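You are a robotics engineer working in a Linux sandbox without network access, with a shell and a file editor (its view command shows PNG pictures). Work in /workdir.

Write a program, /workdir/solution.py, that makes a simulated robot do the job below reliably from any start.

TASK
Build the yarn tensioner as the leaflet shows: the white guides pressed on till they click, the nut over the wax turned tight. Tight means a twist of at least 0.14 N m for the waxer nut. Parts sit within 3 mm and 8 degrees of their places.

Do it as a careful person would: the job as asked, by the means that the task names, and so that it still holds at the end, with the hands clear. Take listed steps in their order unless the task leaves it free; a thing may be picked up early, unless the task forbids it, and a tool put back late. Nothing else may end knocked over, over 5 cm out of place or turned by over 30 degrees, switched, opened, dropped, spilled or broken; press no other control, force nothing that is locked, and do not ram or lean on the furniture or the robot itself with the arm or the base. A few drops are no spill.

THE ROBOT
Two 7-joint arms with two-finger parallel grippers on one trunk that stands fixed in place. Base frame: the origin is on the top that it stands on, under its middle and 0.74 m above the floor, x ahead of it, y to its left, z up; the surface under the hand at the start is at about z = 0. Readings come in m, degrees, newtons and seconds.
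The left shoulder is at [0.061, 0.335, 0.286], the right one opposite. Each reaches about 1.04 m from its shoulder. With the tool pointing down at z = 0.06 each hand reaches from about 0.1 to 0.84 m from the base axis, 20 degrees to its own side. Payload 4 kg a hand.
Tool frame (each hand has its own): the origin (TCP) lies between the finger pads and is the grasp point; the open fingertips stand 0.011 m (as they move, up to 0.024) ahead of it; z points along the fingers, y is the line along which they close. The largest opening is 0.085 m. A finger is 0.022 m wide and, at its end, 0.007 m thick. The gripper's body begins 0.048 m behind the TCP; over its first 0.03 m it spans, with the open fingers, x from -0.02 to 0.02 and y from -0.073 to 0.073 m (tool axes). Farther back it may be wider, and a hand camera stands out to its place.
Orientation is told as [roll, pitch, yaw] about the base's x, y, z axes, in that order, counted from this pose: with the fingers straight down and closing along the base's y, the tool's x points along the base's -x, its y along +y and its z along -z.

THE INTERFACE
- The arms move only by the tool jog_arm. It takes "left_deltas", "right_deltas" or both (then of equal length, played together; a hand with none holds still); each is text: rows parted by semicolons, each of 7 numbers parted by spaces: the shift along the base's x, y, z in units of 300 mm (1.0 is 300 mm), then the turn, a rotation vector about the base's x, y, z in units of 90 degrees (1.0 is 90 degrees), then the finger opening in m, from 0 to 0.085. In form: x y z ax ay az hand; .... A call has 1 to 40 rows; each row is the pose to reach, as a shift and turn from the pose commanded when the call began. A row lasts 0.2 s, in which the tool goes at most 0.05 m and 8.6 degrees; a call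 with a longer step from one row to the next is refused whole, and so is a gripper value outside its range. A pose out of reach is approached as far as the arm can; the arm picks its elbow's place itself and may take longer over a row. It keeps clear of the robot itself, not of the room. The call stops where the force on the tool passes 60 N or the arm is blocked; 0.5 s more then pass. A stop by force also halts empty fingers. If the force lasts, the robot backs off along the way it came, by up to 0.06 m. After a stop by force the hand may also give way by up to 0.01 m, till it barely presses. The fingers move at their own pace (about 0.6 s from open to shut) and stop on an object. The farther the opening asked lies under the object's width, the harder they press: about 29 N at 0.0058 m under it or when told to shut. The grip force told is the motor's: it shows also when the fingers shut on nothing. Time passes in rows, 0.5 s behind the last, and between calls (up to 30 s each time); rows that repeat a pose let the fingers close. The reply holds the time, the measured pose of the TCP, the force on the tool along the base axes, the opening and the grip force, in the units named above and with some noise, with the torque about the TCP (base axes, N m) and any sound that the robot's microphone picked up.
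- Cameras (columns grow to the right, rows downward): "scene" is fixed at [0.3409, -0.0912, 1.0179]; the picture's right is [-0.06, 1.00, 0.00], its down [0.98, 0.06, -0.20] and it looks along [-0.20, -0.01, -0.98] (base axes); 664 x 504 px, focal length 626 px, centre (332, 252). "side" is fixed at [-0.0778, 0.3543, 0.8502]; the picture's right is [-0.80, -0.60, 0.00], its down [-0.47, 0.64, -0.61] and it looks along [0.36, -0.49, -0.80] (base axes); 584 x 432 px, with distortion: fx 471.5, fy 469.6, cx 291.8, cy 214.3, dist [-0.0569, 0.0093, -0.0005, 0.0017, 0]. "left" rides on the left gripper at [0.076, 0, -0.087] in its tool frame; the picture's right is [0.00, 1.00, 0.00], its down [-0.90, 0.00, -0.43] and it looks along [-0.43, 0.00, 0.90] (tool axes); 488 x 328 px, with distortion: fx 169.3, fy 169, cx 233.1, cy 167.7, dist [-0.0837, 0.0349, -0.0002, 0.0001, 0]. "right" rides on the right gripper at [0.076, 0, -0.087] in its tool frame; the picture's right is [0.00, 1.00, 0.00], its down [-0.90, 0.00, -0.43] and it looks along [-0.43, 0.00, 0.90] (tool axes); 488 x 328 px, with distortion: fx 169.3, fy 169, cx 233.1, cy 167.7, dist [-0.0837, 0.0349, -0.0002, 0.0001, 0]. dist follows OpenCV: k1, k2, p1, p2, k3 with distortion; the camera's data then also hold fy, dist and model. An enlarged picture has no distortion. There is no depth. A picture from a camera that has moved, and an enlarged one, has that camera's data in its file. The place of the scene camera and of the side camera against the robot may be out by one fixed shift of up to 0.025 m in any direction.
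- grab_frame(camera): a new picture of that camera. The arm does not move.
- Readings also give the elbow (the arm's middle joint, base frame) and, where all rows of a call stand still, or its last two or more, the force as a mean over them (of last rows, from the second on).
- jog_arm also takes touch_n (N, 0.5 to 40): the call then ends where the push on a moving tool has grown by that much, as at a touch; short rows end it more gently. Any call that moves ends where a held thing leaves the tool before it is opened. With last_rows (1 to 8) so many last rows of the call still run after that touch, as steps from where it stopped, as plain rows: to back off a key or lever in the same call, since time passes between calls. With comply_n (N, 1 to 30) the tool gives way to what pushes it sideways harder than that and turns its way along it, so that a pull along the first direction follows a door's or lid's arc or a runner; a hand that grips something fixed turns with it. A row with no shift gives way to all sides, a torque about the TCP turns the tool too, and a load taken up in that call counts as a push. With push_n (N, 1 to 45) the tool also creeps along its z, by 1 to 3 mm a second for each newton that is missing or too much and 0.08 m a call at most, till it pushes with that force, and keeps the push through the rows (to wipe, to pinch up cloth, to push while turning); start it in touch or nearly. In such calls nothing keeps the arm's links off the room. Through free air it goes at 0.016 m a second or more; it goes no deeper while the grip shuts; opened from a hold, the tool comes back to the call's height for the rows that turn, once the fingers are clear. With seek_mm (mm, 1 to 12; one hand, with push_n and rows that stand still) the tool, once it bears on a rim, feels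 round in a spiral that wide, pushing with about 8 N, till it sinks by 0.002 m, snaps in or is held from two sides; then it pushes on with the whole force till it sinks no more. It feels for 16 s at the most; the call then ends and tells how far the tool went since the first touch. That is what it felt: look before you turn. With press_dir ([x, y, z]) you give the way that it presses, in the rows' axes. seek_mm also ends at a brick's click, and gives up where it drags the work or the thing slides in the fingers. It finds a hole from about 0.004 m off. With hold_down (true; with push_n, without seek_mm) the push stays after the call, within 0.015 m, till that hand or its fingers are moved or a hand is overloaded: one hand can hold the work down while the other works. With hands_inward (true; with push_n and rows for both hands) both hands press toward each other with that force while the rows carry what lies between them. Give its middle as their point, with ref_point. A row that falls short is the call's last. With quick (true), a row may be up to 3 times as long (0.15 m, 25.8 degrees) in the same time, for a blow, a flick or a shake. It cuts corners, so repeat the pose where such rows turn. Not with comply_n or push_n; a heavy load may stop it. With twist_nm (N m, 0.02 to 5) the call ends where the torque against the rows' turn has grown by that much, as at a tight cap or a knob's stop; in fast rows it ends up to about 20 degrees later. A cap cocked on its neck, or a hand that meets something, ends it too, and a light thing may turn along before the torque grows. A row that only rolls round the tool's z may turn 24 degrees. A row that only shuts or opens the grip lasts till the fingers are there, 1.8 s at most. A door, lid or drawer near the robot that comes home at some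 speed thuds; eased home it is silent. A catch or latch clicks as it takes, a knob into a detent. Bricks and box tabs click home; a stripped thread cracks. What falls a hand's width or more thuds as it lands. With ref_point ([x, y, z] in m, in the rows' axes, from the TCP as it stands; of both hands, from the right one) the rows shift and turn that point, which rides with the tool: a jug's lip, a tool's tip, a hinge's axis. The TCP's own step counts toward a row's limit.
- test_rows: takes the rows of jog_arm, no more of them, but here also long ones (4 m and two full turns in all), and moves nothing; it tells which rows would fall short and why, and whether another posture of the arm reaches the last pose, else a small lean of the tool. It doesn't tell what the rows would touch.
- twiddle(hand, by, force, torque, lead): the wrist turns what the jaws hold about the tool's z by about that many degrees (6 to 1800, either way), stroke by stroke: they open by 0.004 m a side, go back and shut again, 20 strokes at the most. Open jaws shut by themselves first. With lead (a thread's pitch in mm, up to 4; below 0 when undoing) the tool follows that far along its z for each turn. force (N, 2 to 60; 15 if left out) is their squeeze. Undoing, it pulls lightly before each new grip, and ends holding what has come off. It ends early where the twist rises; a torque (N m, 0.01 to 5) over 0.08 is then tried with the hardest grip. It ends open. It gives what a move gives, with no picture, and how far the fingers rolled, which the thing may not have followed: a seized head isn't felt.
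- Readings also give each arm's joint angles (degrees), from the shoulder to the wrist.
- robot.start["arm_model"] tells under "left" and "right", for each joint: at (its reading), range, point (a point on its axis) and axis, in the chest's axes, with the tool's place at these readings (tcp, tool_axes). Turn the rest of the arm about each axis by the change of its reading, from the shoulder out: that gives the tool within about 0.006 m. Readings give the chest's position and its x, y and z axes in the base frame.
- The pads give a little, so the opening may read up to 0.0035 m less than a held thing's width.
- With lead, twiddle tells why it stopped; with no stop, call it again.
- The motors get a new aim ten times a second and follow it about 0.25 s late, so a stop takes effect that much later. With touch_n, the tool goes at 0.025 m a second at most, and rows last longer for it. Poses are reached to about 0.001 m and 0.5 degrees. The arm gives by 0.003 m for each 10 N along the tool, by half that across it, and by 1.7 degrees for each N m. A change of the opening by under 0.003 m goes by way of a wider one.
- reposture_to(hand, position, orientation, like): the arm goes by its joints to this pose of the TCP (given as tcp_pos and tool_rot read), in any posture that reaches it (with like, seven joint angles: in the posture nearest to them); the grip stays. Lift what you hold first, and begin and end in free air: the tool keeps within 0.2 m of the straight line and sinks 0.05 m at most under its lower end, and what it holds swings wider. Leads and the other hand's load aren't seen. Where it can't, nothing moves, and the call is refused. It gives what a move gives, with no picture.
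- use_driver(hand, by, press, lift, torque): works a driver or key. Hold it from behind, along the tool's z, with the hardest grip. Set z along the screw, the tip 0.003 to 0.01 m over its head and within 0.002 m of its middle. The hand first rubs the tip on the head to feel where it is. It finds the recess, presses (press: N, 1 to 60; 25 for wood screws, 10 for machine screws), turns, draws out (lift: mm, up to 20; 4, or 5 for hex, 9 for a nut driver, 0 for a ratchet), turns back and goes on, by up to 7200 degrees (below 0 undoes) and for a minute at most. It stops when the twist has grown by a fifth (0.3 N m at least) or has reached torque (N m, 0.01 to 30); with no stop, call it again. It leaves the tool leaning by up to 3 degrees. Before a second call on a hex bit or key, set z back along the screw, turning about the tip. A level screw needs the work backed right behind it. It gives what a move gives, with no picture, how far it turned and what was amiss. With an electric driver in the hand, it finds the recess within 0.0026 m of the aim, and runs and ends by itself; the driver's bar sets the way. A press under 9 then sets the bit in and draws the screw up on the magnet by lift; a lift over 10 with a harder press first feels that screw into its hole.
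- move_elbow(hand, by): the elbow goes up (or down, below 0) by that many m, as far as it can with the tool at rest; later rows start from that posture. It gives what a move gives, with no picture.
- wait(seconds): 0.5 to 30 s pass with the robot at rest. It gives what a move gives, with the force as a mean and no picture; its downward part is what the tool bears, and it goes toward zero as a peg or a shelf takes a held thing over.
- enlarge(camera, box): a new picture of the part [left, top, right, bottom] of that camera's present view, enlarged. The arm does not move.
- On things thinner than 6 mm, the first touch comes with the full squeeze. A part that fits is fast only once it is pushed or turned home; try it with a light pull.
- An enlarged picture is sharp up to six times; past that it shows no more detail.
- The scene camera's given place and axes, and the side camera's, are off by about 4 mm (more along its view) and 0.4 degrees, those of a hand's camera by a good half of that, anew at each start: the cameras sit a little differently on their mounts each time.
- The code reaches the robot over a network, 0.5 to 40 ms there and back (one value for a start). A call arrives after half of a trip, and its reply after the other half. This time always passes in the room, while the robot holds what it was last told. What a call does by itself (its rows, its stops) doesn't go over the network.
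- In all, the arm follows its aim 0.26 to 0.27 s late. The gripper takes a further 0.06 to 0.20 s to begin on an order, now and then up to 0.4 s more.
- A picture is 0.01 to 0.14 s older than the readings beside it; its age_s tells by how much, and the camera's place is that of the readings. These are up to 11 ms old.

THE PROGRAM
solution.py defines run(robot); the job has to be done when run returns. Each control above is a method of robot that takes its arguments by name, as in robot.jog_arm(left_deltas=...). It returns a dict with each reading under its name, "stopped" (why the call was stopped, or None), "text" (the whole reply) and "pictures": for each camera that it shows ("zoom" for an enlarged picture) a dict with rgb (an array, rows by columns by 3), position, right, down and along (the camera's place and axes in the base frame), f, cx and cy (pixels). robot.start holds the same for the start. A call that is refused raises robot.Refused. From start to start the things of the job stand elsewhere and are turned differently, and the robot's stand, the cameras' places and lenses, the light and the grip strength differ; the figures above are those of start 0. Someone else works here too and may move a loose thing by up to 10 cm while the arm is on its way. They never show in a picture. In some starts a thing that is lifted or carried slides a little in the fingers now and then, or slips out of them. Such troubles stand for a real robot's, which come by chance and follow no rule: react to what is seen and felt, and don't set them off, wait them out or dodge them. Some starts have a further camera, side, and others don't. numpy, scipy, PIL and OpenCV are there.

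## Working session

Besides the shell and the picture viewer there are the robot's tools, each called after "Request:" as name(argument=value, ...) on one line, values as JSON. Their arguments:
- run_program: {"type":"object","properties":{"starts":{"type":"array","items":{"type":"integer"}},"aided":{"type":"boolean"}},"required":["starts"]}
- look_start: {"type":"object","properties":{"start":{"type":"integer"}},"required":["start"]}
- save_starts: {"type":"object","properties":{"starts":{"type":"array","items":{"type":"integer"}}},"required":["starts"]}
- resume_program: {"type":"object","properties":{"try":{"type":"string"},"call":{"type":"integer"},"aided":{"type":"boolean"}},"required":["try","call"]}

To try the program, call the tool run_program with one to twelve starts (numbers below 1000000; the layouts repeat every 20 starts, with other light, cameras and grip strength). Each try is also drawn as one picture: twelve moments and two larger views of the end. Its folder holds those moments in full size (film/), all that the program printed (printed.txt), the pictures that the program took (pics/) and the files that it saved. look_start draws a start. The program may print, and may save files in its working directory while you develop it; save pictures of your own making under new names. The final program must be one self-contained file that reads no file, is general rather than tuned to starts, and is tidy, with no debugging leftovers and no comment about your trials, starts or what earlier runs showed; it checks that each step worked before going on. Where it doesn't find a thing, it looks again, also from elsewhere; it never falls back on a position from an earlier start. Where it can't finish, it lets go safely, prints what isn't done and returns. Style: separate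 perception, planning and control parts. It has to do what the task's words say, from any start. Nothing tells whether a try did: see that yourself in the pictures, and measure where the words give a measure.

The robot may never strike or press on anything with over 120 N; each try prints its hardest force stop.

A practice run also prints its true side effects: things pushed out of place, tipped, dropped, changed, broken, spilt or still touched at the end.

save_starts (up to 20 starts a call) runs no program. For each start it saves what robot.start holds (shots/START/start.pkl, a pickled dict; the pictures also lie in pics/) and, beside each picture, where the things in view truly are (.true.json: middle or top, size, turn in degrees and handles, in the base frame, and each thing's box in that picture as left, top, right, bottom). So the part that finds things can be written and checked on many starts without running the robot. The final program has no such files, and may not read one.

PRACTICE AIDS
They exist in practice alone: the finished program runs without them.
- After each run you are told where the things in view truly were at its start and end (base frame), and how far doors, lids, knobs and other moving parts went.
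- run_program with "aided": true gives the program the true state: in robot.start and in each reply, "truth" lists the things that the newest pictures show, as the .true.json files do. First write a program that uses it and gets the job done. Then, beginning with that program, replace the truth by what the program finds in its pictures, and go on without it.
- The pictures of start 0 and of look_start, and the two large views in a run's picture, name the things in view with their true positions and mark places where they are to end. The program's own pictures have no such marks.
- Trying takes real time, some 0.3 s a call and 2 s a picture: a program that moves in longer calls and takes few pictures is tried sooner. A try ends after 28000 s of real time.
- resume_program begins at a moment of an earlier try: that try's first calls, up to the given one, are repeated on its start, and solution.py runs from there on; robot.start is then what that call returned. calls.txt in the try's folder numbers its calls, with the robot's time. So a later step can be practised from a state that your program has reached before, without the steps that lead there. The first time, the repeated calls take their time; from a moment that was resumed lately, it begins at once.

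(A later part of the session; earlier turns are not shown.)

Request:
run_program(starts=[1,4,5])

```text
start 1: the program ran to its end; ended at 646 s after 381 calls; force stops 0; side effects: tension nut is still touched; picture: runs/009_start1/film.png
truly, at the start (base frame, m): tensioner bed middle [0.345, -0.01, 0.032], turned -90.0 degrees; steel tension disc middle [0.334, 0.191, 0.014], turned 155.0 degrees; brass tension cup middle [0.48, 0.041, 0.005], turned -176.0 degrees; red tension weight middle [0.493, 0.358, 0.017], turned 132.0 degrees; steel tension disc middle [0.431, 0.438, 0.005], turned -65.0 degrees; brass tension cup middle [0.218, 0.028, 0.005], turned -76.0 degrees; blue tension weight middle [0.242, 0.43, 0.012], turned -30.0 degrees; wax roll middle [0.491, -0.101, 0.009], turned -176.0 degrees; wax cover middle [0.31, -0.209, 0.012], turned 27.0 degrees; porcelain yarn guide middle [0.154, -0.296, 0.018], turned -120.0 degrees; porcelain yarn guide middle [0.173, -0.401, 0.018], turned 147.0 degrees; waxer nut middle [0.478, -0.325, 0.017], turned 43.0 degrees; disc board middle [0.379, 0.277, 0.005], turned -89.0 degrees; tensioner leaflet middle [0.645, -0.023, 0.133], turned -90.0 degrees; waxer parts board middle [0.389, -0.308, 0.005], turned -92.0 degrees
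truly, at the end (base frame, m): tensioner bed middle [0.345, -0.01, 0.032], turned -90.0 degrees; steel tension disc middle [0.345, 0.052, 0.025], turned 66.0 degrees; brass tension cup middle [0.344, -0.013, 0.035], turned 92.0 degrees; red tension weight middle [0.345, 0.052, 0.04], turned 38.0 degrees; steel tension disc middle [0.344, -0.013, 0.025], turned -140.0 degrees; brass tension cup middle [0.345, 0.053, 0.035], turned -61.0 degrees; blue tension weight middle [0.345, -0.013, 0.044], turned -123.0 degrees; wax roll middle [0.345, -0.077, 0.036], turned 180.0 degrees; wax cover middle [0.345, -0.077, 0.05], turned -60.0 degrees; porcelain yarn guide middle [0.345, 0.111, 0.038], turned 151.0 degrees; porcelain yarn guide middle [0.345, -0.132, 0.038], turned 151.0 degrees; waxer nut middle [0.345, -0.077, 0.069], turned 163.0 degrees; waxer parts board middle [0.394, -0.311, 0.005], turned -92.0 degrees; tensioner leaflet middle [0.645, -0.023, 0.133], turned -90.0 degrees; disc board middle [0.379, 0.277, 0.005], turned -89.0 degrees
~~^^^^^^^^^^^^^^^
  File "solution.py", line 1845, in attempt
    self.screw_tight(seat)
    ~~~~~~~~~~~~~~~~^^^^^^
  File "solution.py", line 2043, in g
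    try: r = f(*a, **k)
             ~^^^^^^^^^
  File "solution.py", line 1979, in screw_tight
    raise NotImplementedError
NotImplementedError

built 10 real 1484 cpu 141

start 4: the program ran to its end; ended at 719 s after 406 calls; force stops 0; side effects: tension nut is still touched; picture: runs/009_start4/film.png
truly, at the start (base frame, m): tensioner bed middle [0.315, -0.082, 0.032], turned -90.0 degrees; steel tension disc middle [0.587, 0.276, 0.005], turned -114.0 degrees; brass tension cup middle [0.469, 0.37, 0.005], turned 146.0 degrees; red tension weight middle [0.253, 0.31, 0.012], turned 89.0 degrees; steel tension disc middle [0.46, 0.001, 0.005], turned 98.0 degrees; brass tension cup middle [0.214, 0.025, 0.005], turned 140.0 degrees; blue tension weight middle [0.397, -0.039, 0.012], turned 118.0 degrees; wax roll middle [0.222, -0.124, 0.009], turned 155.0 degrees; wax cover middle [0.425, -0.219, 0.005], turned 147.0 degrees; porcelain yarn guide middle [0.243, -0.37, 0.027], turned 110.0 degrees; porcelain yarn guide middle [0.426, -0.093, 0.018], turned -31.0 degrees; waxer nut middle [0.315, -0.292, 0.017], turned -154.0 degrees; tensioner leaflet middle [0.643, -0.056, 0.133], turned -91.0 degrees; waxer parts board middle [0.362, -0.363, 0.005], turned -93.0 degrees; disc board middle [0.343, 0.223, 0.005], turned -80.0 degrees
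truly, at the end (base frame, m): tensioner bed middle [0.315, -0.082, 0.032], turned -90.0 degrees; steel tension disc middle [0.315, -0.086, 0.025], turned 156.0 degrees; brass tension cup middle [0.315, -0.085, 0.035], turned 11.0 degrees; red tension weight middle [0.315, -0.021, 0.04], turned 65.0 degrees; steel tension disc middle [0.315, -0.02, 0.025], turned 53.0 degrees; brass tension cup middle [0.315, -0.02, 0.035], turned 95.0 degrees; blue tension weight middle [0.316, -0.085, 0.044], turned 0.0 degrees; wax roll middle [0.315, -0.149, 0.036], turned 90.0 degrees; wax cover middle [0.315, -0.149, 0.05], turned 56.0 degrees; porcelain yarn guide middle [0.315, -0.204, 0.038], turned 20.0 degrees; porcelain yarn guide middle [0.315, 0.039, 0.038], turned -16.0 degrees; waxer nut middle [0.315, -0.149, 0.069], turned -78.0 degrees; waxer parts board middle [0.362, -0.363, 0.005], turned -93.0 degrees; tensioner leaflet middle [0.643, -0.056, 0.133], turned -91.0 degrees; disc board middle [0.343, 0.223, 0.005], turned -80.0 degrees
the blue weight on the middle post: it cannot go to its seat as it is held
~~^^^^^^^^^^^^^^^
  File "solution.py", line 1845, in attempt
    self.screw_tight(seat)
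    ~~~~~~~~~~~~~~~~^^^^^^
  File "solution.py", line 2043, in g
    try: r = f(*a, **k)
             ~^^^^^^^^^
  File "solution.py", line 1979, in screw_tight
    raise NotImplementedError
NotImplementedError

built 10 real 1619 cpu 178

start 5: the program ran to its end; ended at 731 s after 407 calls; force stops 0; side effects: tension nut is still touched; picture: runs/009_start5/film.png
truly, at the start (base frame, m): tensioner bed middle [0.333, -0.049, 0.032], turned -14.0 degrees; steel tension disc middle [0.328, 0.098, 0.005], turned 4.0 degrees; brass tension cup middle [0.352, 0.388, 0.014], turned 69.0 degrees; red tension weight middle [0.212, 0.081, 0.008], turned -171.0 degrees; steel tension disc middle [0.431, 0.311, 0.014], turned -106.0 degrees; brass tension cup middle [0.178, 0.173, 0.005], turned 92.0 degrees; blue tension weight middle [0.412, 0.107, 0.012], turned 41.0 degrees; wax roll middle [0.231, -0.248, 0.015], turned 39.0 degrees; wax cover middle [0.566, -0.357, 0.005], turned -41.0 degrees; porcelain yarn guide middle [0.469, -0.149, 0.018], turned -84.0 degrees; porcelain yarn guide middle [0.431, -0.177, 0.018], turned -8.0 degrees; waxer nut middle [0.339, -0.271, 0.017], turned 50.0 degrees; tensioner leaflet middle [0.635, -0.015, 0.133], turned -88.0 degrees; waxer parts board middle [0.365, -0.3, 0.005], turned -90.0 degrees; disc board middle [0.352, 0.299, 0.005], turned -88.0 degrees
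truly, at the end (base frame, m): tensioner bed middle [0.333, -0.049, 0.032], turned -14.0 degrees; steel tension disc middle [0.273, -0.033, 0.025], turned -10.0 degrees; brass tension cup middle [0.336, -0.05, 0.035], turned 54.0 degrees; red tension weight middle [0.273, -0.034, 0.04], turned 174.0 degrees; steel tension disc middle [0.335, -0.05, 0.025], turned -121.0 degrees; brass tension cup middle [0.273, -0.033, 0.035], turned 77.0 degrees; blue tension weight middle [0.336, -0.049, 0.044], turned 23.0 degrees; wax roll middle [0.398, -0.066, 0.036], turned -15.0 degrees; wax cover middle [0.398, -0.066, 0.05], turned -56.0 degrees; porcelain yarn guide middle [0.451, -0.079, 0.038], turned -98.0 degrees; porcelain yarn guide middle [0.216, -0.019, 0.038], turned -22.0 degrees; waxer nut middle [0.398, -0.066, 0.069], turned -93.0 degrees; tensioner leaflet middle [0.635, -0.015, 0.133], turned -88.0 degrees; waxer parts board middle [0.365, -0.3, 0.005], turned -90.0 degrees; disc board middle [0.352, 0.299, 0.005], turned -88.0 degrees
the waxer nut on the waxer's stud: the right fingers did not get the waxer nut
~~^^^^^^^^^^^^^^^
  File "solution.py", line 1845, in attempt
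    self.screw_tight(seat)
    ~~~~~~~~~~~~~~~~^^^^^^
  File "solution.py", line 2043, in g
    try: r = f(*a, **k)
             ~^^^^^^^^^
  File "solution.py", line 1979, in screw_tight
    raise NotImplementedError
NotImplementedError

built 10 real 1606 cpu 174
```

```bash
cd /workdir; ls dev runs | head -80; wc -l dev/*.py; cat dev/make.sh
```

```text
dev:
a_geometry.py
b_parts.py
b_shapes.py
base.py
c_kin.py
d_find.py
d_view.py
e_plan.py
ex2.py
ex3.py
ex4.py
ex5.py
ex6.py
f_control.py
final.py
g_job.py
lab.py
make.sh
ortho.py
replay.py
shapefit.py
view.py
xbase.py
z_dev.py

runs:
002_start9
003_start9
004_start4
005_start0
005_start10
005_start15
005_start2
006_start1
006_start11
006_start12
006_start13
006_start14
006_start3
006_start4
006_start5
006_start6
006_start7
006_start8
006_start9
007_start4
008_start4
009_start1
009_start4
009_start5
   102 dev/a_geometry.py
   250 dev/b_parts.py
   130 dev/b_shapes.py
    32 dev/base.py
    84 dev/c_kin.py
   375 dev/d_find.py
   165 dev/d_view.py
   344 dev/e_plan.py
    15 dev/ex2.py
    39 dev/ex3.py
    38 dev/ex4.py
    44 dev/ex5.py
    23 dev/ex6.py
   156 dev/f_control.py
  2016 dev/final.py
   410 dev/g_job.py
    42 dev/lab.py
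    19 dev/ortho.py
    23 dev/replay.py
    24 dev/shapefit.py
    22 dev/view.py
    53 dev/xbase.py
    72 dev/z_dev.py
  4478 total
#!/bin/bash
cd /workdir/dev; cat a_geometry.py b_shapes.py b_parts.py d_view.py d_find.py c_kin.py e_plan.py f_control.py g_job.py > final.py
if [ "$1" = final ]; then cp final.py ../solution.py; else cat final.py z_dev.py > ../solution.py; fi
python -c "import ast;ast.parse(open('/workdir/solution.py').read())"
```

```bash
cd /workdir/dev; cat g_job.py
```

```text
# ======================================================================================
# The job
# ======================================================================================

TRIES = 10
TIGHT = 0.2
THREAD_PITCH = 1 * MM
INNER_STATIONS = ((0.24, -25), (0.24, 0), (0.38, 0))
OUTER_STATIONS = ((0.38, 15), (0.24, 0), (0.24, -25))


class Job:
    """Builds the tensioner step by step. One arm works at a time while the other is parked."""

    def __init__(self, robot):
        self.link = Link(robot)
        self.arms = {hand: Arm(self.link, hand) for hand in HANDS}
        self.scene = Scene([IDENTITY.shifted(arm.kinematics.shoulder * [1, 1, 0])
                            for arm in self.arms.values()])
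        self.arm, self.planners = self.arms["left"], {}
        self.doubtful, self.lost_at, self.secured = [], None, False

    def build(self):
        self.get_bearings()
        for seat in STEPS:
            self.fill(seat)
        self.inspect()

    # Moving about

    @property
    def planner(self):
        return self.planners[self.arm.hand]

    def use(self, hand):
        if hand != self.arm.hand:
            self.go(self.planner.park)
            self.arm = self.arms[hand]

    def go(self, goal):
        """Takes the working hand to a pose by a free route."""
        arm = self.arm
        path = self.planner.route(arm.aim, goal, arm.width, arm.load)
        if path is None:
            raise Mishap(f"the {arm.hand} arm has no free route")
        if path:
            arm.travel(path)
        if arm.posture_error()[0] > 0.07:
            arm.raise_elbow()

    def go_to_view(self, point, distance, wish, hands=HANDS):
        """Aims the camera of either hand at a point; wish tells the cost of each direction."""
        options = []
        for hand in hands:
            arm = self.arms[hand]
            found = self.planners[hand].viewpoint(arm.camera, point, distance, arm.aim, wish)
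            if found:
                options.append((found[1] + 0.4 * (arm is not self.arm), hand, found[0]))
        if not options:
            raise Mishap("no hand can look at the place")
        _, hand, pose = min(options, key=lambda option: option[0])
        self.use(hand)
        if self.arm.opening < OPEN:
            self.arm.open(OPEN)
        self.go(pose)

    def look_round(self, point, distance, zooms, count=2, slant=27, hands=HANDS):
        """Pictures of a point by one hand, from several sides at about that slant."""
        views, sides = [], []

        def wish(directions):
            cost = np.abs(angle_between(directions, UP) - slant) / 20
            for side in sides:
                cost += 2.5 * np.maximum(1 - angle_between(directions, side) / (1.3 * slant), 0)
            return cost

        for _ in range(count):
            self.go_to_view(point, distance, wish, [self.arm.hand] if views else hands)
            views += [self.arm.look(point, zoom) for zoom in zooms]
            sides.append(unit(views[-1].camera.p - point))
        return views

    # Finding things

    def get_bearings(self):
        """Finds the leaflet, the boards, the bed and the parts, and calibrates both cameras."""
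        views = [arm.picture([0, 0, *arm.lens["rgb"].shape[1::-1]]) for arm in self.arms.values()]
        for arm in self.arms.values():
            arm.reposture(Pose(np.array([0.26, arm.kinematics.shoulder[1], 0.34]), facing(0)))
        survey = []
        for arm in self.arms.values():
            side = np.sign(arm.kinematics.shoulder[1])
            for x, lean in INNER_STATIONS:
                arm.shift(Pose(np.array([x, side * 0.125, 0.25]), facing(0, lean)), TRAVEL_STEP)
                survey += self.wide_pictures(arm)
            learn_bench_colour(survey[-2 * len(INNER_STATIONS):])
        self.scene.leaflet = find_leaflet(views + survey)
        if not self.scene.leaflet:
            raise Mishap("the leaflet is not to be seen")
        self.planners = planners_for({h: arm.kinematics for h, arm in self.arms.items()}, self.scene)
        for hand in HANDS:
            self.arm = self.arms[hand]
            side = np.sign(self.arm.kinematics.shoulder[1])
            y = self.scene.leaflet.p[1] + side * 0.36
            for x, lean in OUTER_STATIONS:
                self.go(Pose(np.array([x, side * max(side * y, 0.28), 0.25]), facing(0, lean)))
                survey += self.wide_pictures(self.arm)
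            learn_bench_colour([view for view in survey if view.mount is self.arm.mount])
            self.go(self.planner.park)
        self.scene.boards = find_boards(survey)
        self.scene.bed = find_bed(survey, self.scene)
        if not self.scene.bed:
            raise Mishap("the bed is not to be seen")
        for hand in HANDS[::-1]:
            self.calibrate(hand)
        self.doubtful = find_parts(survey, self.scene)

    @staticmethod
    def wide_pictures(arm):
        return [arm.picture([left, 0, left + 272, 183]) for left in (0, 200)]

    def calibrate(self, hand):
        """Learns how a hand's camera sits on its mount, from pictures of the bed."""
        views = self.look_round(self.scene.bed.p + UP * 0.02, 0.24, (1.7, 3.5), 3, 30, [hand])
        fit = fit_bed(views, self.scene, calibrate=True)
        if fit.score < 0.4:
            raise Mishap("the bed is not where it was seen")
        self.scene.bed = fit.pose

    def measure_bed(self, views, screens=()):
        fit = fit_bed(views, self.scene, screens)
        if fit.score < 0.4:
            raise Mishap("the bed is not where it was seen")
        self.scene.bed = fit.pose

    def look_closely(self, point):
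        """Finds out what lies at a place, and enters it in the scene; returns it, or None."""
        scene = self.scene
        scene.loose = [part for part in scene.loose if np.linalg.norm(part.pose.p - point) > 0.012]
        kinds = [kind for kind in KINDS if any(seat.kind is kind and seat not in scene.built
                                               for seat in STEPS)]
        views = self.look_round(point, 0.2, [3.5])
        part = examine(point, views, scene, kinds, 2)
        if part and part.credibility > 0.3 and part.pose.axis[2] < 0.995:
            views += self.look_along(part)
            part = examine(part.pose.p, views, scene, kinds, 3, 4)
        if not part or part.credibility < 0.42:
            return None
        if part.kind is WAX:
            part.pose = squared(part.pose, views)
        scene.loose = [other for other in scene.loose if not part.overlaps(other)] + [part]
        return part

    def look_along(self, part):
        """Slanting pictures of both ends of a part that does not stand upright."""
        views = []
        for end in (1, -1):
            side = unit(end * unit(part.pose.axis * [1, 1, 0]) + UP)
            self.go_to_view(part.pose.p, 0.2, lambda way: angle_between(way, side) / 10,
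                            [self.arm.hand])
            views.append(self.arm.look(part.pose.p, 4))
        return views

    def search(self, point):
        """Looks anew at the surroundings of a place."""
        views = self.look_round(point * [1, 1, 0], 0.33, [1.7], 3, 22)
        before = self.scene.loose
        self.scene.loose = [part for part in before if np.linalg.norm(part.pose.p - point) > 0.13]
        self.doubtful = find_parts(views, self.scene)
        self.scene.loose += [part for part in before if self.scene.missing(part.kind) > 0
                             and not any(part.overlaps(other) for other in self.scene.loose)]

    def search_bench(self):
        """Looks anew at the whole bench."""
        views, middle = [], self.scene.leaflet.p
        for y, x in product(middle[1] + np.array([0.45, 0.15, -0.15, -0.45]), (0.12, middle[0] - 0.1)):
            with suppress(Mishap):
                views += self.look_round(np.array([x, y, 0.0]), 0.36, [1.5], 2, 22)
        self.scene.bed = find_bed(views, self.scene) or self.scene.bed
        self.scene.loose = []
        self.doubtful = find_parts(views, self.scene)

    def locate(self, seat):
        """A loose part for the seat, seen closely just now."""
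        target = (self.scene.bed @ seat.pose).p
        for stage in range(4):
            if self.lost_at is not None:
                place, self.lost_at = self.lost_at, None
                self.search(place)
            elif stage > 1:
                self.search_bench()
            known = [part for part in self.scene.loose if part.kind is seat.kind]
            known.sort(key=lambda part: np.linalg.norm(part.pose.p - target))
            for place in [part.pose.p for part in known] + self.doubtful[:2 * stage]:
                part = self.look_closely(place)
                if part and part.kind is seat.kind:
                    return part
                if not part and stage == 0:
                    self.lost_at = place
                    break
        raise Mishap(f"no {seat.kind.name} is to be found")

    # Handling parts

    def fill(self, seat):
        """Does one step of the leaflet, mending what goes wrong, till it is seen to be done."""
        perched, self.secured = None, False
        for _ in range(TRIES):
            try:
                self.attempt(seat, perched)
            except Mishap as mishap:
                print(f"{seat}: {mishap}")
                self.recover()
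            perched = self.check(seat)
            if perched and self.is_home(seat, perched):
                self.scene.built.append(seat)
                self.lost_at = None
                return
        raise Mishap(f"{seat} did not go on in {TRIES} tries")

    def attempt(self, seat, perched):
        """Takes a part to its seat, or to a better place if it cannot go there at once."""
        part = perched or self.locate(seat)
        transfer = plan_fitting(self.planners, part, seat, self.arm.hand)
        relay = not transfer and plan_relay(self.planners, part, seat, self.arm.hand)
        if not transfer and not relay:
            raise Mishap("no hand can take it where it lies")
        self.pick(transfer or relay)
        if not (perched and transfer and seat.kind in (GUIDE, NUT)):
            self.lift()
            if relay:
                return self.set_down(relay.goal @ relay.grasp.inverse())
            self.thread(seat)
        if seat.kind is GUIDE:
            self.press_home(seat)
        elif seat.kind is NUT:
            self.screw_tight(seat)
        self.let_go(seat.travel + SIGHTING)

    def pick(self, transfer):
        """Closes the fingers on a loose part, after a last look at it."""
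        part = transfer.part
        self.use(transfer.hand)
        arm = self.arm
        self.lost_at = part.pose.p
        self.go(before(HOVER)(part.pose @ transfer.grasp))
        pose = fit_again(part, arm.look(part.pose.p, 4), self.scene)
        self.scene.loose = [other for other in self.scene.loose if other is not part]
        if not pose:
            raise Mishap("it is no longer where it was seen")
        grasp = pose @ transfer.grasp
        arm.open(transfer.opening)
        arm.shift(before(0.03)(grasp))
        if not arm.follow(between(arm.aim, before(5 * MM)(grasp), SLOW_STEP)
                          + between(before(5 * MM)(grasp), grasp, 2 * FINE_STEP), touch_n=4):
            if np.linalg.norm(arm.pose.p - grasp.p) > 3 * MM:
                raise Mishap("the fingers met something on their way down")
            arm.glide(before(1 * MM)(arm.aim))
        arm.close_on(Part(part.kind, between_pads(arm.pose.inverse() @ pose)))

    def lift(self):
        """Lifts the gripped part, and sees how it sits in the fingers."""
        arm = self.arm
        if not arm.glide(above(0.012)(arm.aim), SLOW_STEP, touch_n=8):
            raise Mishap("it does not come up")
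        arm.shift(above(LIFT - 0.012)(arm.aim))
        self.measure_load()

    def measure_load(self):
        arm = self.arm
        view = arm.look((arm.pose @ arm.load.pose).p, 3)
        arm.load = fit_held(arm.load, view)
        if arm.load.credibility < 0.35:
            raise Mishap("it sits askew in the fingers")
        return view

    def set_down(self, pose):
        """Puts the held part on the bench, at about that pose."""
        arm = self.arm
        kind = arm.load.kind
        found = self.planner.setting_down(kind, arm.load.pose, pose.p, angle_between(pose.axis, UP))
        if not found:
            raise Mishap("it cannot be set down as it is held")
        goal = found[0]
        self.go(above(HOVER)(goal))
        arm.shift(above(0.012)(goal))
        arm.glide(above(-4 * MM)(goal), FINE_STEP, touch_n=2.5)
        self.scene.loose.append(Part(kind, arm.pose @ arm.load.pose))
        self.let_go(HOVER)
        self.lost_at = None

    def let_go(self, rise):
        arm = self.arm
        arm.open(arm.width + LET_GO_PLAY)
        arm.shift(above(rise)(arm.aim))

    def seated(self, seat):
        """The tool pose that holds the load in its seat, turned as little as can be."""
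        arm = self.arm
        home = self.scene.bed @ seat.pose
        x, y, _ = home.R.T @ (arm.aim @ arm.load.pose).R[:, 0]
        yaw = np.degrees(np.arctan2(y, x))
        return home @ spun(90 * round(yaw / 90) if seat.kind is WAX else yaw) @ arm.load.pose.inverse()

    def thread(self, seat):
        """Brings the held part over its post and lowers it onto it."""
        arm = self.arm
        found = self.planner.fitting(seat, arm.load.pose)
        if not found:
            raise Mishap("it cannot go to its seat as it is held")
        drop = (found[0] @ arm.load.pose).p[2] - (self.scene.bed @ seat.pose).p[2]
        self.go(above(seat.travel + SIGHTING - drop)(found[0]))
        self.lost_at = (self.scene.bed @ seat.pose).p
        views = [arm.look(self.lost_at, 1.5)]
        self.measure_bed(views, [(seat.kind.shape, arm.pose @ arm.load.pose)])
        for across, along, spin in ((0, 0, 0), (0, 0, 0), (2, 0, 4), (-2, 0, -4), (0, 2, 8),
                                    (0, -2, -8)):
            arm.shift(above(seat.travel + 0.01)(self.seated(seat)))
            views = views[:1] + [self.measure_load(), arm.look(self.lost_at, 1.5)]
            self.measure_bed(views, [(seat.kind.shape, arm.pose @ arm.load.pose)])
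            home = self.seated(seat)
            home = home.shifted(np.cross(home.R[:, 1], UP) * across * MM + home.R[:, 1] * along * MM)
            if seat.kind is WAX:
                home = home @ arm.load.pose @ spun(spin) @ arm.load.pose.inverse()
            if self.lower(seat, home, drop):
                return
            arm.shift(above(seat.travel + 0.01)(home), SLOW_STEP)
            views = []
        raise Mishap("its hole does not find the post")

    def lower(self, seat, home, drop):
        """Lowers the held part along its post; tells whether it got far enough down."""
        arm = self.arm
        arm.shift(above(seat.travel + 4 * MM)(home), SLOW_STEP)
        if seat.kind is NUT:
            arm.glide(above(seat.travel - 4 * MM)(home), FINE_STEP, touch_n=3)
            return self.start_thread(seat)
        entered = above(seat.travel - (13 if seat.kind in (WAX, COVER) else 6) * MM)(home)
        if not arm.glide(entered, FINE_STEP, touch_n=5):
            return False
        if seat.kind is not GUIDE:
            arm.glide(above(drop)(home), 2 * FINE_STEP, touch_n=7)
        return True

    def press_home(self, seat):
        """Presses the held guide down till it snaps."""
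        arm, snaps = self.arm, self.link.snaps
        home = self.seated(seat)
        for force in (9, 14, 20):
            arm.glide(above(-7 * MM)(home), FINE_STEP, touch_n=force)
            arm.bearing()
            if self.link.snaps > snaps:
                break
        self.secured = self.secured or self.link.snaps > snaps
        arm.glide(above(max(arm.bearing(), 0) * 0.3 * MM)(arm.aim))

    def turn_nut(self, degrees, step, **guards):
        """Turns the tool clockwise about the nut, following its thread; False if it was stopped."""
        arm = self.arm
        nut = Pose((arm.aim @ arm.load.pose).p if arm.load else self.nut_axis, np.eye(3))
        self.nut_axis = nut.p
        angles = np.linspace(0, degrees, int(np.ceil(abs(degrees) / step)) + 1)[1:]
        sink = THREAD_PITCH / 360 if arm.load else 0.0
        return arm.follow([(nut @ spun(-angle) @ nut.inverse() @ arm.aim).shifted(-UP * sink * angle)
                           for angle in angles], **guards)

    def start_thread(self, seat):
        return True

    def screw_tight(self, seat):
        raise NotImplementedError

    # Checking and mending

    def check(self, seat):
        """The seat's part if it is on its post, else None."""
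        place = (self.scene.bed @ seat.pose).p
        views = self.look_round(place, 0.2, (1.5, 3.5), 1, 42)
        self.measure_bed(views)
        return find_on_post(seat, views[1:], self.scene)

    def is_home(self, seat, part):
        rise = (part.pose.p - (self.scene.bed @ seat.pose).p)[2]
        return abs(rise) < 2.5 * MM and (self.secured or seat.kind not in (GUIDE, NUT))

    def recover(self):
        """Gets the working hand empty and into free air."""
        arm = self.arm
        if self.lost_at is not None or arm.load:
            self.lost_at = arm.pose.p + arm.pose.axis * 0.02 if arm.opening < 0.04 else self.lost_at
        if arm.load:
            arm.shift(above(max(0.12 - arm.aim.p[2], 0.01))(arm.aim))
            for spot in free_spots(self.scene, arm.aim.p):
                with suppress(Mishap):
                    return self.set_down(IDENTITY.shifted(spot))
        self.let_go(max(0.12 - arm.aim.p[2], 0.01))

    def inspect(self):
        pass


def run(robot):
    job = Job(robot)
    try:
        job.build()
    except Mishap as mishap:
        print(f"Giving up: {mishap}.")
    job.go(job.planner.park)
```

```bash
cd /workdir/dev; cat f_control.py; cat z_dev.py; cat replay.py
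```

```text
# ======================================================================================
# Control
# ======================================================================================

SQUEEZE = 8 * MM
FINE_STEP, SLOW_STEP = 1 * MM, 4 * MM


class Mishap(Exception):
    """A step went wrong in a way that another try may mend."""


class Link:
    """The robot's calls; keeps the newest readings and counts the snaps that were heard."""

    def __init__(self, robot):
        self.robot, self.readings, self.snaps = robot, dict(robot.start), 0

    def call(self, name, **arguments):
        try:
            reply = getattr(self.robot, name)(**arguments)
        except self.robot.Refused as refusal:
            raise Mishap(f"{name} was refused: {refusal}") from refusal
        self.readings.update(reply)
        self.snaps += any(word in str(reply.get("heard", "")) for word in ("snap", "click"))
        return reply


class Arm:
    """One arm with its gripper and camera.

    Rows count from the commanded pose, which the robot does not tell, so it is tracked as aim.
    load is the part between the fingers, with its pose in the tool frame."""

    def __init__(self, link, hand):
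        self.link, self.hand, self.mount = link, hand, Mount()
        start = link.robot.start
        self.kinematics = Kinematics(start["arm_model"][hand], start["chest position"])
        self.aim, self.opening, self.load = self.pose, OPEN, None
        self.lens = start["pictures"][hand]
        self.camera = self.pose.inverse() @ camera_pose(self.lens)

    def reading(self, name):
        return np.array(self.link.readings[f"{self.hand}_{name}"])

    @property
    def pose(self):
        turned = Rotation.from_euler("xyz", self.reading("tool_rot"), degrees=True)
        return Pose(self.reading("tcp_pos"), turned.as_matrix() @ TOOL_DOWN)

    @property
    def width(self):
        return float(self.reading("gripper_width"))

    def follow(self, path, **guards):
        """Moves the tool through poses, one a row; tells whether it got to the end unstopped."""
        for first in range(0, len(path), 40):
            poses = path[first:first + 40]
            rows = ";".join(" ".join(f"{value:.5f}" for value in (
                *twist_between(self.aim, pose) / np.repeat([0.3, np.pi / 2], 3), self.opening))
                for pose in poses)
            stopped = self.link.call("jog_arm", **{f"{self.hand}_deltas": rows}, **guards)["stopped"]
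            self.aim = self._nearest([self.aim] + poses) if stopped else poses[-1]
            self.check_load()
            if stopped:
                return False
        return True

    def _nearest(self, path):
        """The pose on a path that the stopped tool has got to."""
        measured, lever = self.pose, np.repeat([1, 0.05], 3)
        poses = [nudged(a, twist_between(a, b) * share) for a, b in zip(path, path[1:])
                 for share in np.linspace(0, 1, 17)]
        best = min(poses, key=lambda pose: np.linalg.norm(twist_between(pose, measured) * lever))
        return best if np.linalg.norm(best.p - measured.p) < 3 * MM else measured

    def glide(self, goal, step=0.015, **guards):
        """Moves the tool in a straight line."""
        return self.follow(between(self.aim, goal, step), **guards)

    def travel(self, path):
        """Moves the tool through free air till it rests at the path's end."""
        arrived = self.follow(path + path[-1:])
        error = twist_between(self.aim, self.pose)
        astray = np.linalg.norm(error[:3]) > 2.5 * MM or np.linalg.norm(error[3:]) > np.radians(1.2)
        self.aim = nudged(self.aim, error * (1.0 if astray else 0.25))
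        if not arrived or np.linalg.norm(error * np.repeat([1, 0.1], 3)) > 8 * MM:
            raise Mishap(f"the {self.hand} arm did not get where it was sent")

    def shift(self, goal, step=0.015):
        """Travels in a straight line."""
        self.travel(between(self.aim, goal, step) + [goal])

    def reposture(self, goal):
        """Goes to a pose by the joints, into the posture that the planner reckons with."""
        turned = Rotation.from_matrix(goal.R @ TOOL_DOWN.T).as_euler("xyz", degrees=True)
        like = self.kinematics.inverse(goal.p, goal.R)[0]
        reply = self.link.call("reposture_to", hand=self.hand, position=goal.p.tolist(),
                               orientation=turned.tolist(), like=like.tolist())
        self.aim = self.pose if reply["stopped"] else goal

    def posture_error(self):
        """How far the elbow (m) and the joints (degrees) are from the planner's posture."""
        planned = self.kinematics.inverse(self.aim.p, self.aim.R)
        elbow = self.kinematics.forward(planned)[0][0]
        return (np.linalg.norm(elbow - self.reading("elbow")),
                np.abs(planned[0] - self.reading("joint angles")).max())

    def raise_elbow(self):
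        self.link.call("move_elbow", hand=self.hand, by=0.2)

    def open(self, opening):
        """Lets go, and sees that the fingers have got that wide."""
        self.opening, self.load = min(opening, OPEN), None
        for _ in range(3):
            self.follow([self.aim])
            if abs(self.width - self.opening) < 3 * MM:
                return
        raise Mishap(f"the {self.hand} fingers do not open")

    def close_on(self, load):
        """Grips a part (given in the tool frame), and sees that something that wide is there."""
        self.opening = load.kind.width - SQUEEZE
        for _ in range(3):
            self.follow([self.aim])
            if self.reading("grip_force") > 8 or self.width < self.opening + 2 * MM:
                break
        if not -3.8 * MM < self.width - load.kind.width < 2.5 * MM:
            raise Mishap(f"the {self.hand} fingers did not get the {load.kind.name}")
        self.load = load

    def check_load(self):
        if self.load and self.width < self.load.kind.width - 5.5 * MM:
            name, self.load = self.load.kind.name, None
            raise Mishap(f"the {name} has left the {self.hand} fingers")

    def bearing(self):
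        """The upward force on the tool, as a mean over a moment of rest."""
        self.link.call("wait", seconds=0.5)
        return self.reading("mean force")[2]

    def picture(self, box):
        """An enlarged picture of a box of the camera's view."""
        reply = self.link.call("enlarge", camera=self.hand, box=[int(round(edge)) for edge in box])
        return View(reply["pictures"]["zoom"], self.mount, self.pose, self.width)

    def look(self, point, zoom):
        """An enlarged picture around a point."""
        x, y, z = (self.pose @ self.camera).local(point)
        size = np.array(self.lens["rgb"].shape[1::-1])
        middle = [self.lens["cx"], self.lens["cy"]] + self.lens["f"] * np.array([x, y]) / z
        half = size / zoom / 2
        middle = np.clip(middle, half, size - half)
        return self.picture([*(middle - half), *(middle + half)])


# ---- development wrapper ----
import pickle as _pk, time as _tm, traceback as _tb, builtins as _bi
np.set_printoptions(precision=2, suppress=True, linewidth=200)
_LOG = []; _F = [None]; _J = [None]; _DEPTH = [0]
def _say(*a):
    t = _J[0].link.readings['time_s'] if _J[0] else 0
    _bi.print(f"{t:6.1f} #{len(_LOG):<4d}" + ' ' * _DEPTH[0], *a, file=_F[0], flush=True)
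def _s(x):
    if isinstance(x, Pose):
        return f"<{(x.p*1e3).round(1)} z{x.axis} x{np.degrees(np.arctan2(x.R[1,0],x.R[0,0])):.1f}>"
    if isinstance(x, Part): return f"{x.kind.name}{_s(x.pose)}c{x.credibility:.2f}"
    if isinstance(x, Fit): return f"fit{_s(x.pose)}s{x.score:.2f} e{x.extent:.2f}"
    if isinstance(x, Transfer): return f"T({x.hand} p{angle_between(x.grasp.axis,-UP):.0f} g{_s(x.grasp)} o{x.opening*1e3:.0f} goal{_s(x.goal)} c{x.cost:.1f})"
    if isinstance(x, (Seat,)): return str(x)
    if isinstance(x, np.ndarray): return str((x*1e3).round(1))
    if isinstance(x, (list, tuple)) and len(x) and isinstance(x[0], Pose): return '[' + ' '.join(_s(y) for y in x[:2]) + ']'
    if isinstance(x, (bool, int, str, type(None))): return str(x)
    if isinstance(x, float): return f'{x:.4f}'
    return ''
def _wrap(owner, name, enter=False):
    f = owner[name] if isinstance(owner, dict) else getattr(owner, name)
    def g(*a, **k):
        if enter: _say('>', name, *[_s(x) for x in a]); _DEPTH[0] += 1
        t = _tm.process_time()
        try: r = f(*a, **k)
        except Mishap as e:
            _say('!', name, e); raise
        finally: _DEPTH[0] -= enter
        dt = _tm.process_time() - t
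        if not enter or _s(r) not in ('', 'None'): _say('=', name, _s(r), f'({dt:.0f}s)' if dt > 3 else '')
        if name == 'find_parts': _say('  loose', *['\n              ' + _s(p) for p in a[1].loose], '\n   doubt', [_s(p) for p in r[:4]])
        if name == 'calibrate': _say('  mount', a[0].arm.mount.error * 1e3, np.sqrt(np.diag(np.linalg.inv(a[0].arm.mount.information))) * 1e3)
        return r
    if isinstance(owner, dict): owner[name] = g
    else: setattr(owner, name, g)
for _n in 'find_leaflet find_boards find_bed find_parts fit_bed fit_again fit_held find_on_post plan_fitting plan_relay'.split(): _wrap(globals(), _n)
for _n in 'fill calibrate look_closely search search_bench pick lift set_down thread lower press_home screw_tight start_thread check recover inspect'.split():
    if hasattr(Job, _n): _wrap(Job, _n, True)
class _Spy:
    def __init__(s, robot): s._r = robot; s.start = robot.start; s.Refused = robot.Refused
    def __getattr__(s, name):
        def call(**k):
            try: r = getattr(s._r, name)(**k)
            except s.Refused as e:
                _LOG.append((name, k, str(e))); raise
            q = dict(r); q['pictures'] = {c: {**p, 'rgb': cv2.imencode('.png', p['rgb'])[1]} for c, p in r.get('pictures', {}).items()}
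            _LOG.append((name, k, q))
            h = k.get('hand') or next((h for h in HANDS if h + '_deltas' in k), None)
            extra = {a: b for a, b in k.items() if a.endswith('_n') or a.endswith('_nm')}
            if h and (r.get('stopped') or r.get('heard') or extra or name != 'jog_arm' or 'short' in r['text']):
                _say('   .', name, extra, np.array(r[h + '_tcp_pos']) * 1e3, 'F', r[h + '_ft_force'], 'M', r[h + '_moment'], 'w', r[h + '_gripper_width'], r[h + '_grip_force'], (r.get('stopped') or '')[:110], r.get('heard') or '', r['text'][r['text'].find('short') - 60:][:200] if 'short' in r['text'] else '')
            elif r.get('heard'): _say('   . heard', r['heard'])
            return r
        return call
_init = Job.__init__
def _i(self, robot): _init(self, robot); _J[0] = self
Job.__init__ = _i
_go = Job.go
def _g(self, goal):
    _go(self, goal); e = self.arm.posture_error()
    if e[1] > 40: _say('   posture', self.arm.hand, e, self.arm.reading('joint angles'), self.planner.joints([self.arm.aim]))
Job.go = _g
_run = run
def run(robot, log='log.txt'):
    _F[0] = open(log, 'w'); t0 = _tm.time()
    try: _run(_Spy(robot))
    except Exception: _say(_tb.format_exc()); _bi.print(_tb.format_exc()[-300:])
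    finally:
        _bi.print('built', len(_J[0].scene.built), 'real', round(_tm.time() - t0), 'cpu', round(_tm.process_time()))
        if log == 'log.txt': _pk.dump((robot.start, _LOG), open('calls.pkl', 'wb'))
"""python dev/replay.py RUNDIR [upto]: replays logged replies through the present code (or the run's own with OWN=1)"""
import sys,pickle,os,cv2,numpy as np
class Done(BaseException): pass
class Fake:
    class Refused(Exception): pass
    def __init__(s,d,upto=10**9): s.start,s.log=pickle.load(open(d+'/calls.pkl','rb')); s.i=0; s.upto=upto
    def __getattr__(s,name):
        def call(**k):
            if s.i>=min(len(s.log),s.upto): raise Done('end')
            n,kk,r=s.log[s.i]
            if n!=name: raise Done(f'diverged at {s.i}: {name} vs {n}')
            s.i+=1
            if isinstance(r,str): raise s.Refused(r)
            r=dict(r); r['pictures']={c:{**p,'rgb':cv2.imdecode(p['rgb'],1)} for c,p in r['pictures'].items()}
            return r
        return call
def replay(d,upto=10**9,own=False,hook=None):
    G={}; exec(compile(open(d+'/solution.py' if own else '/workdir/solution.py').read(),'solution.py','exec'),G)
    if hook: hook(G)
    try: G['run'](Fake(d,upto),'/workdir/tmp/replay.txt')
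    except Done as e: print(e)
    return G
if __name__=='__main__': replay(sys.argv[1],int(sys.argv[2]) if len(sys.argv)>2 else 10**9,bool(os.environ.get('OWN')))
```

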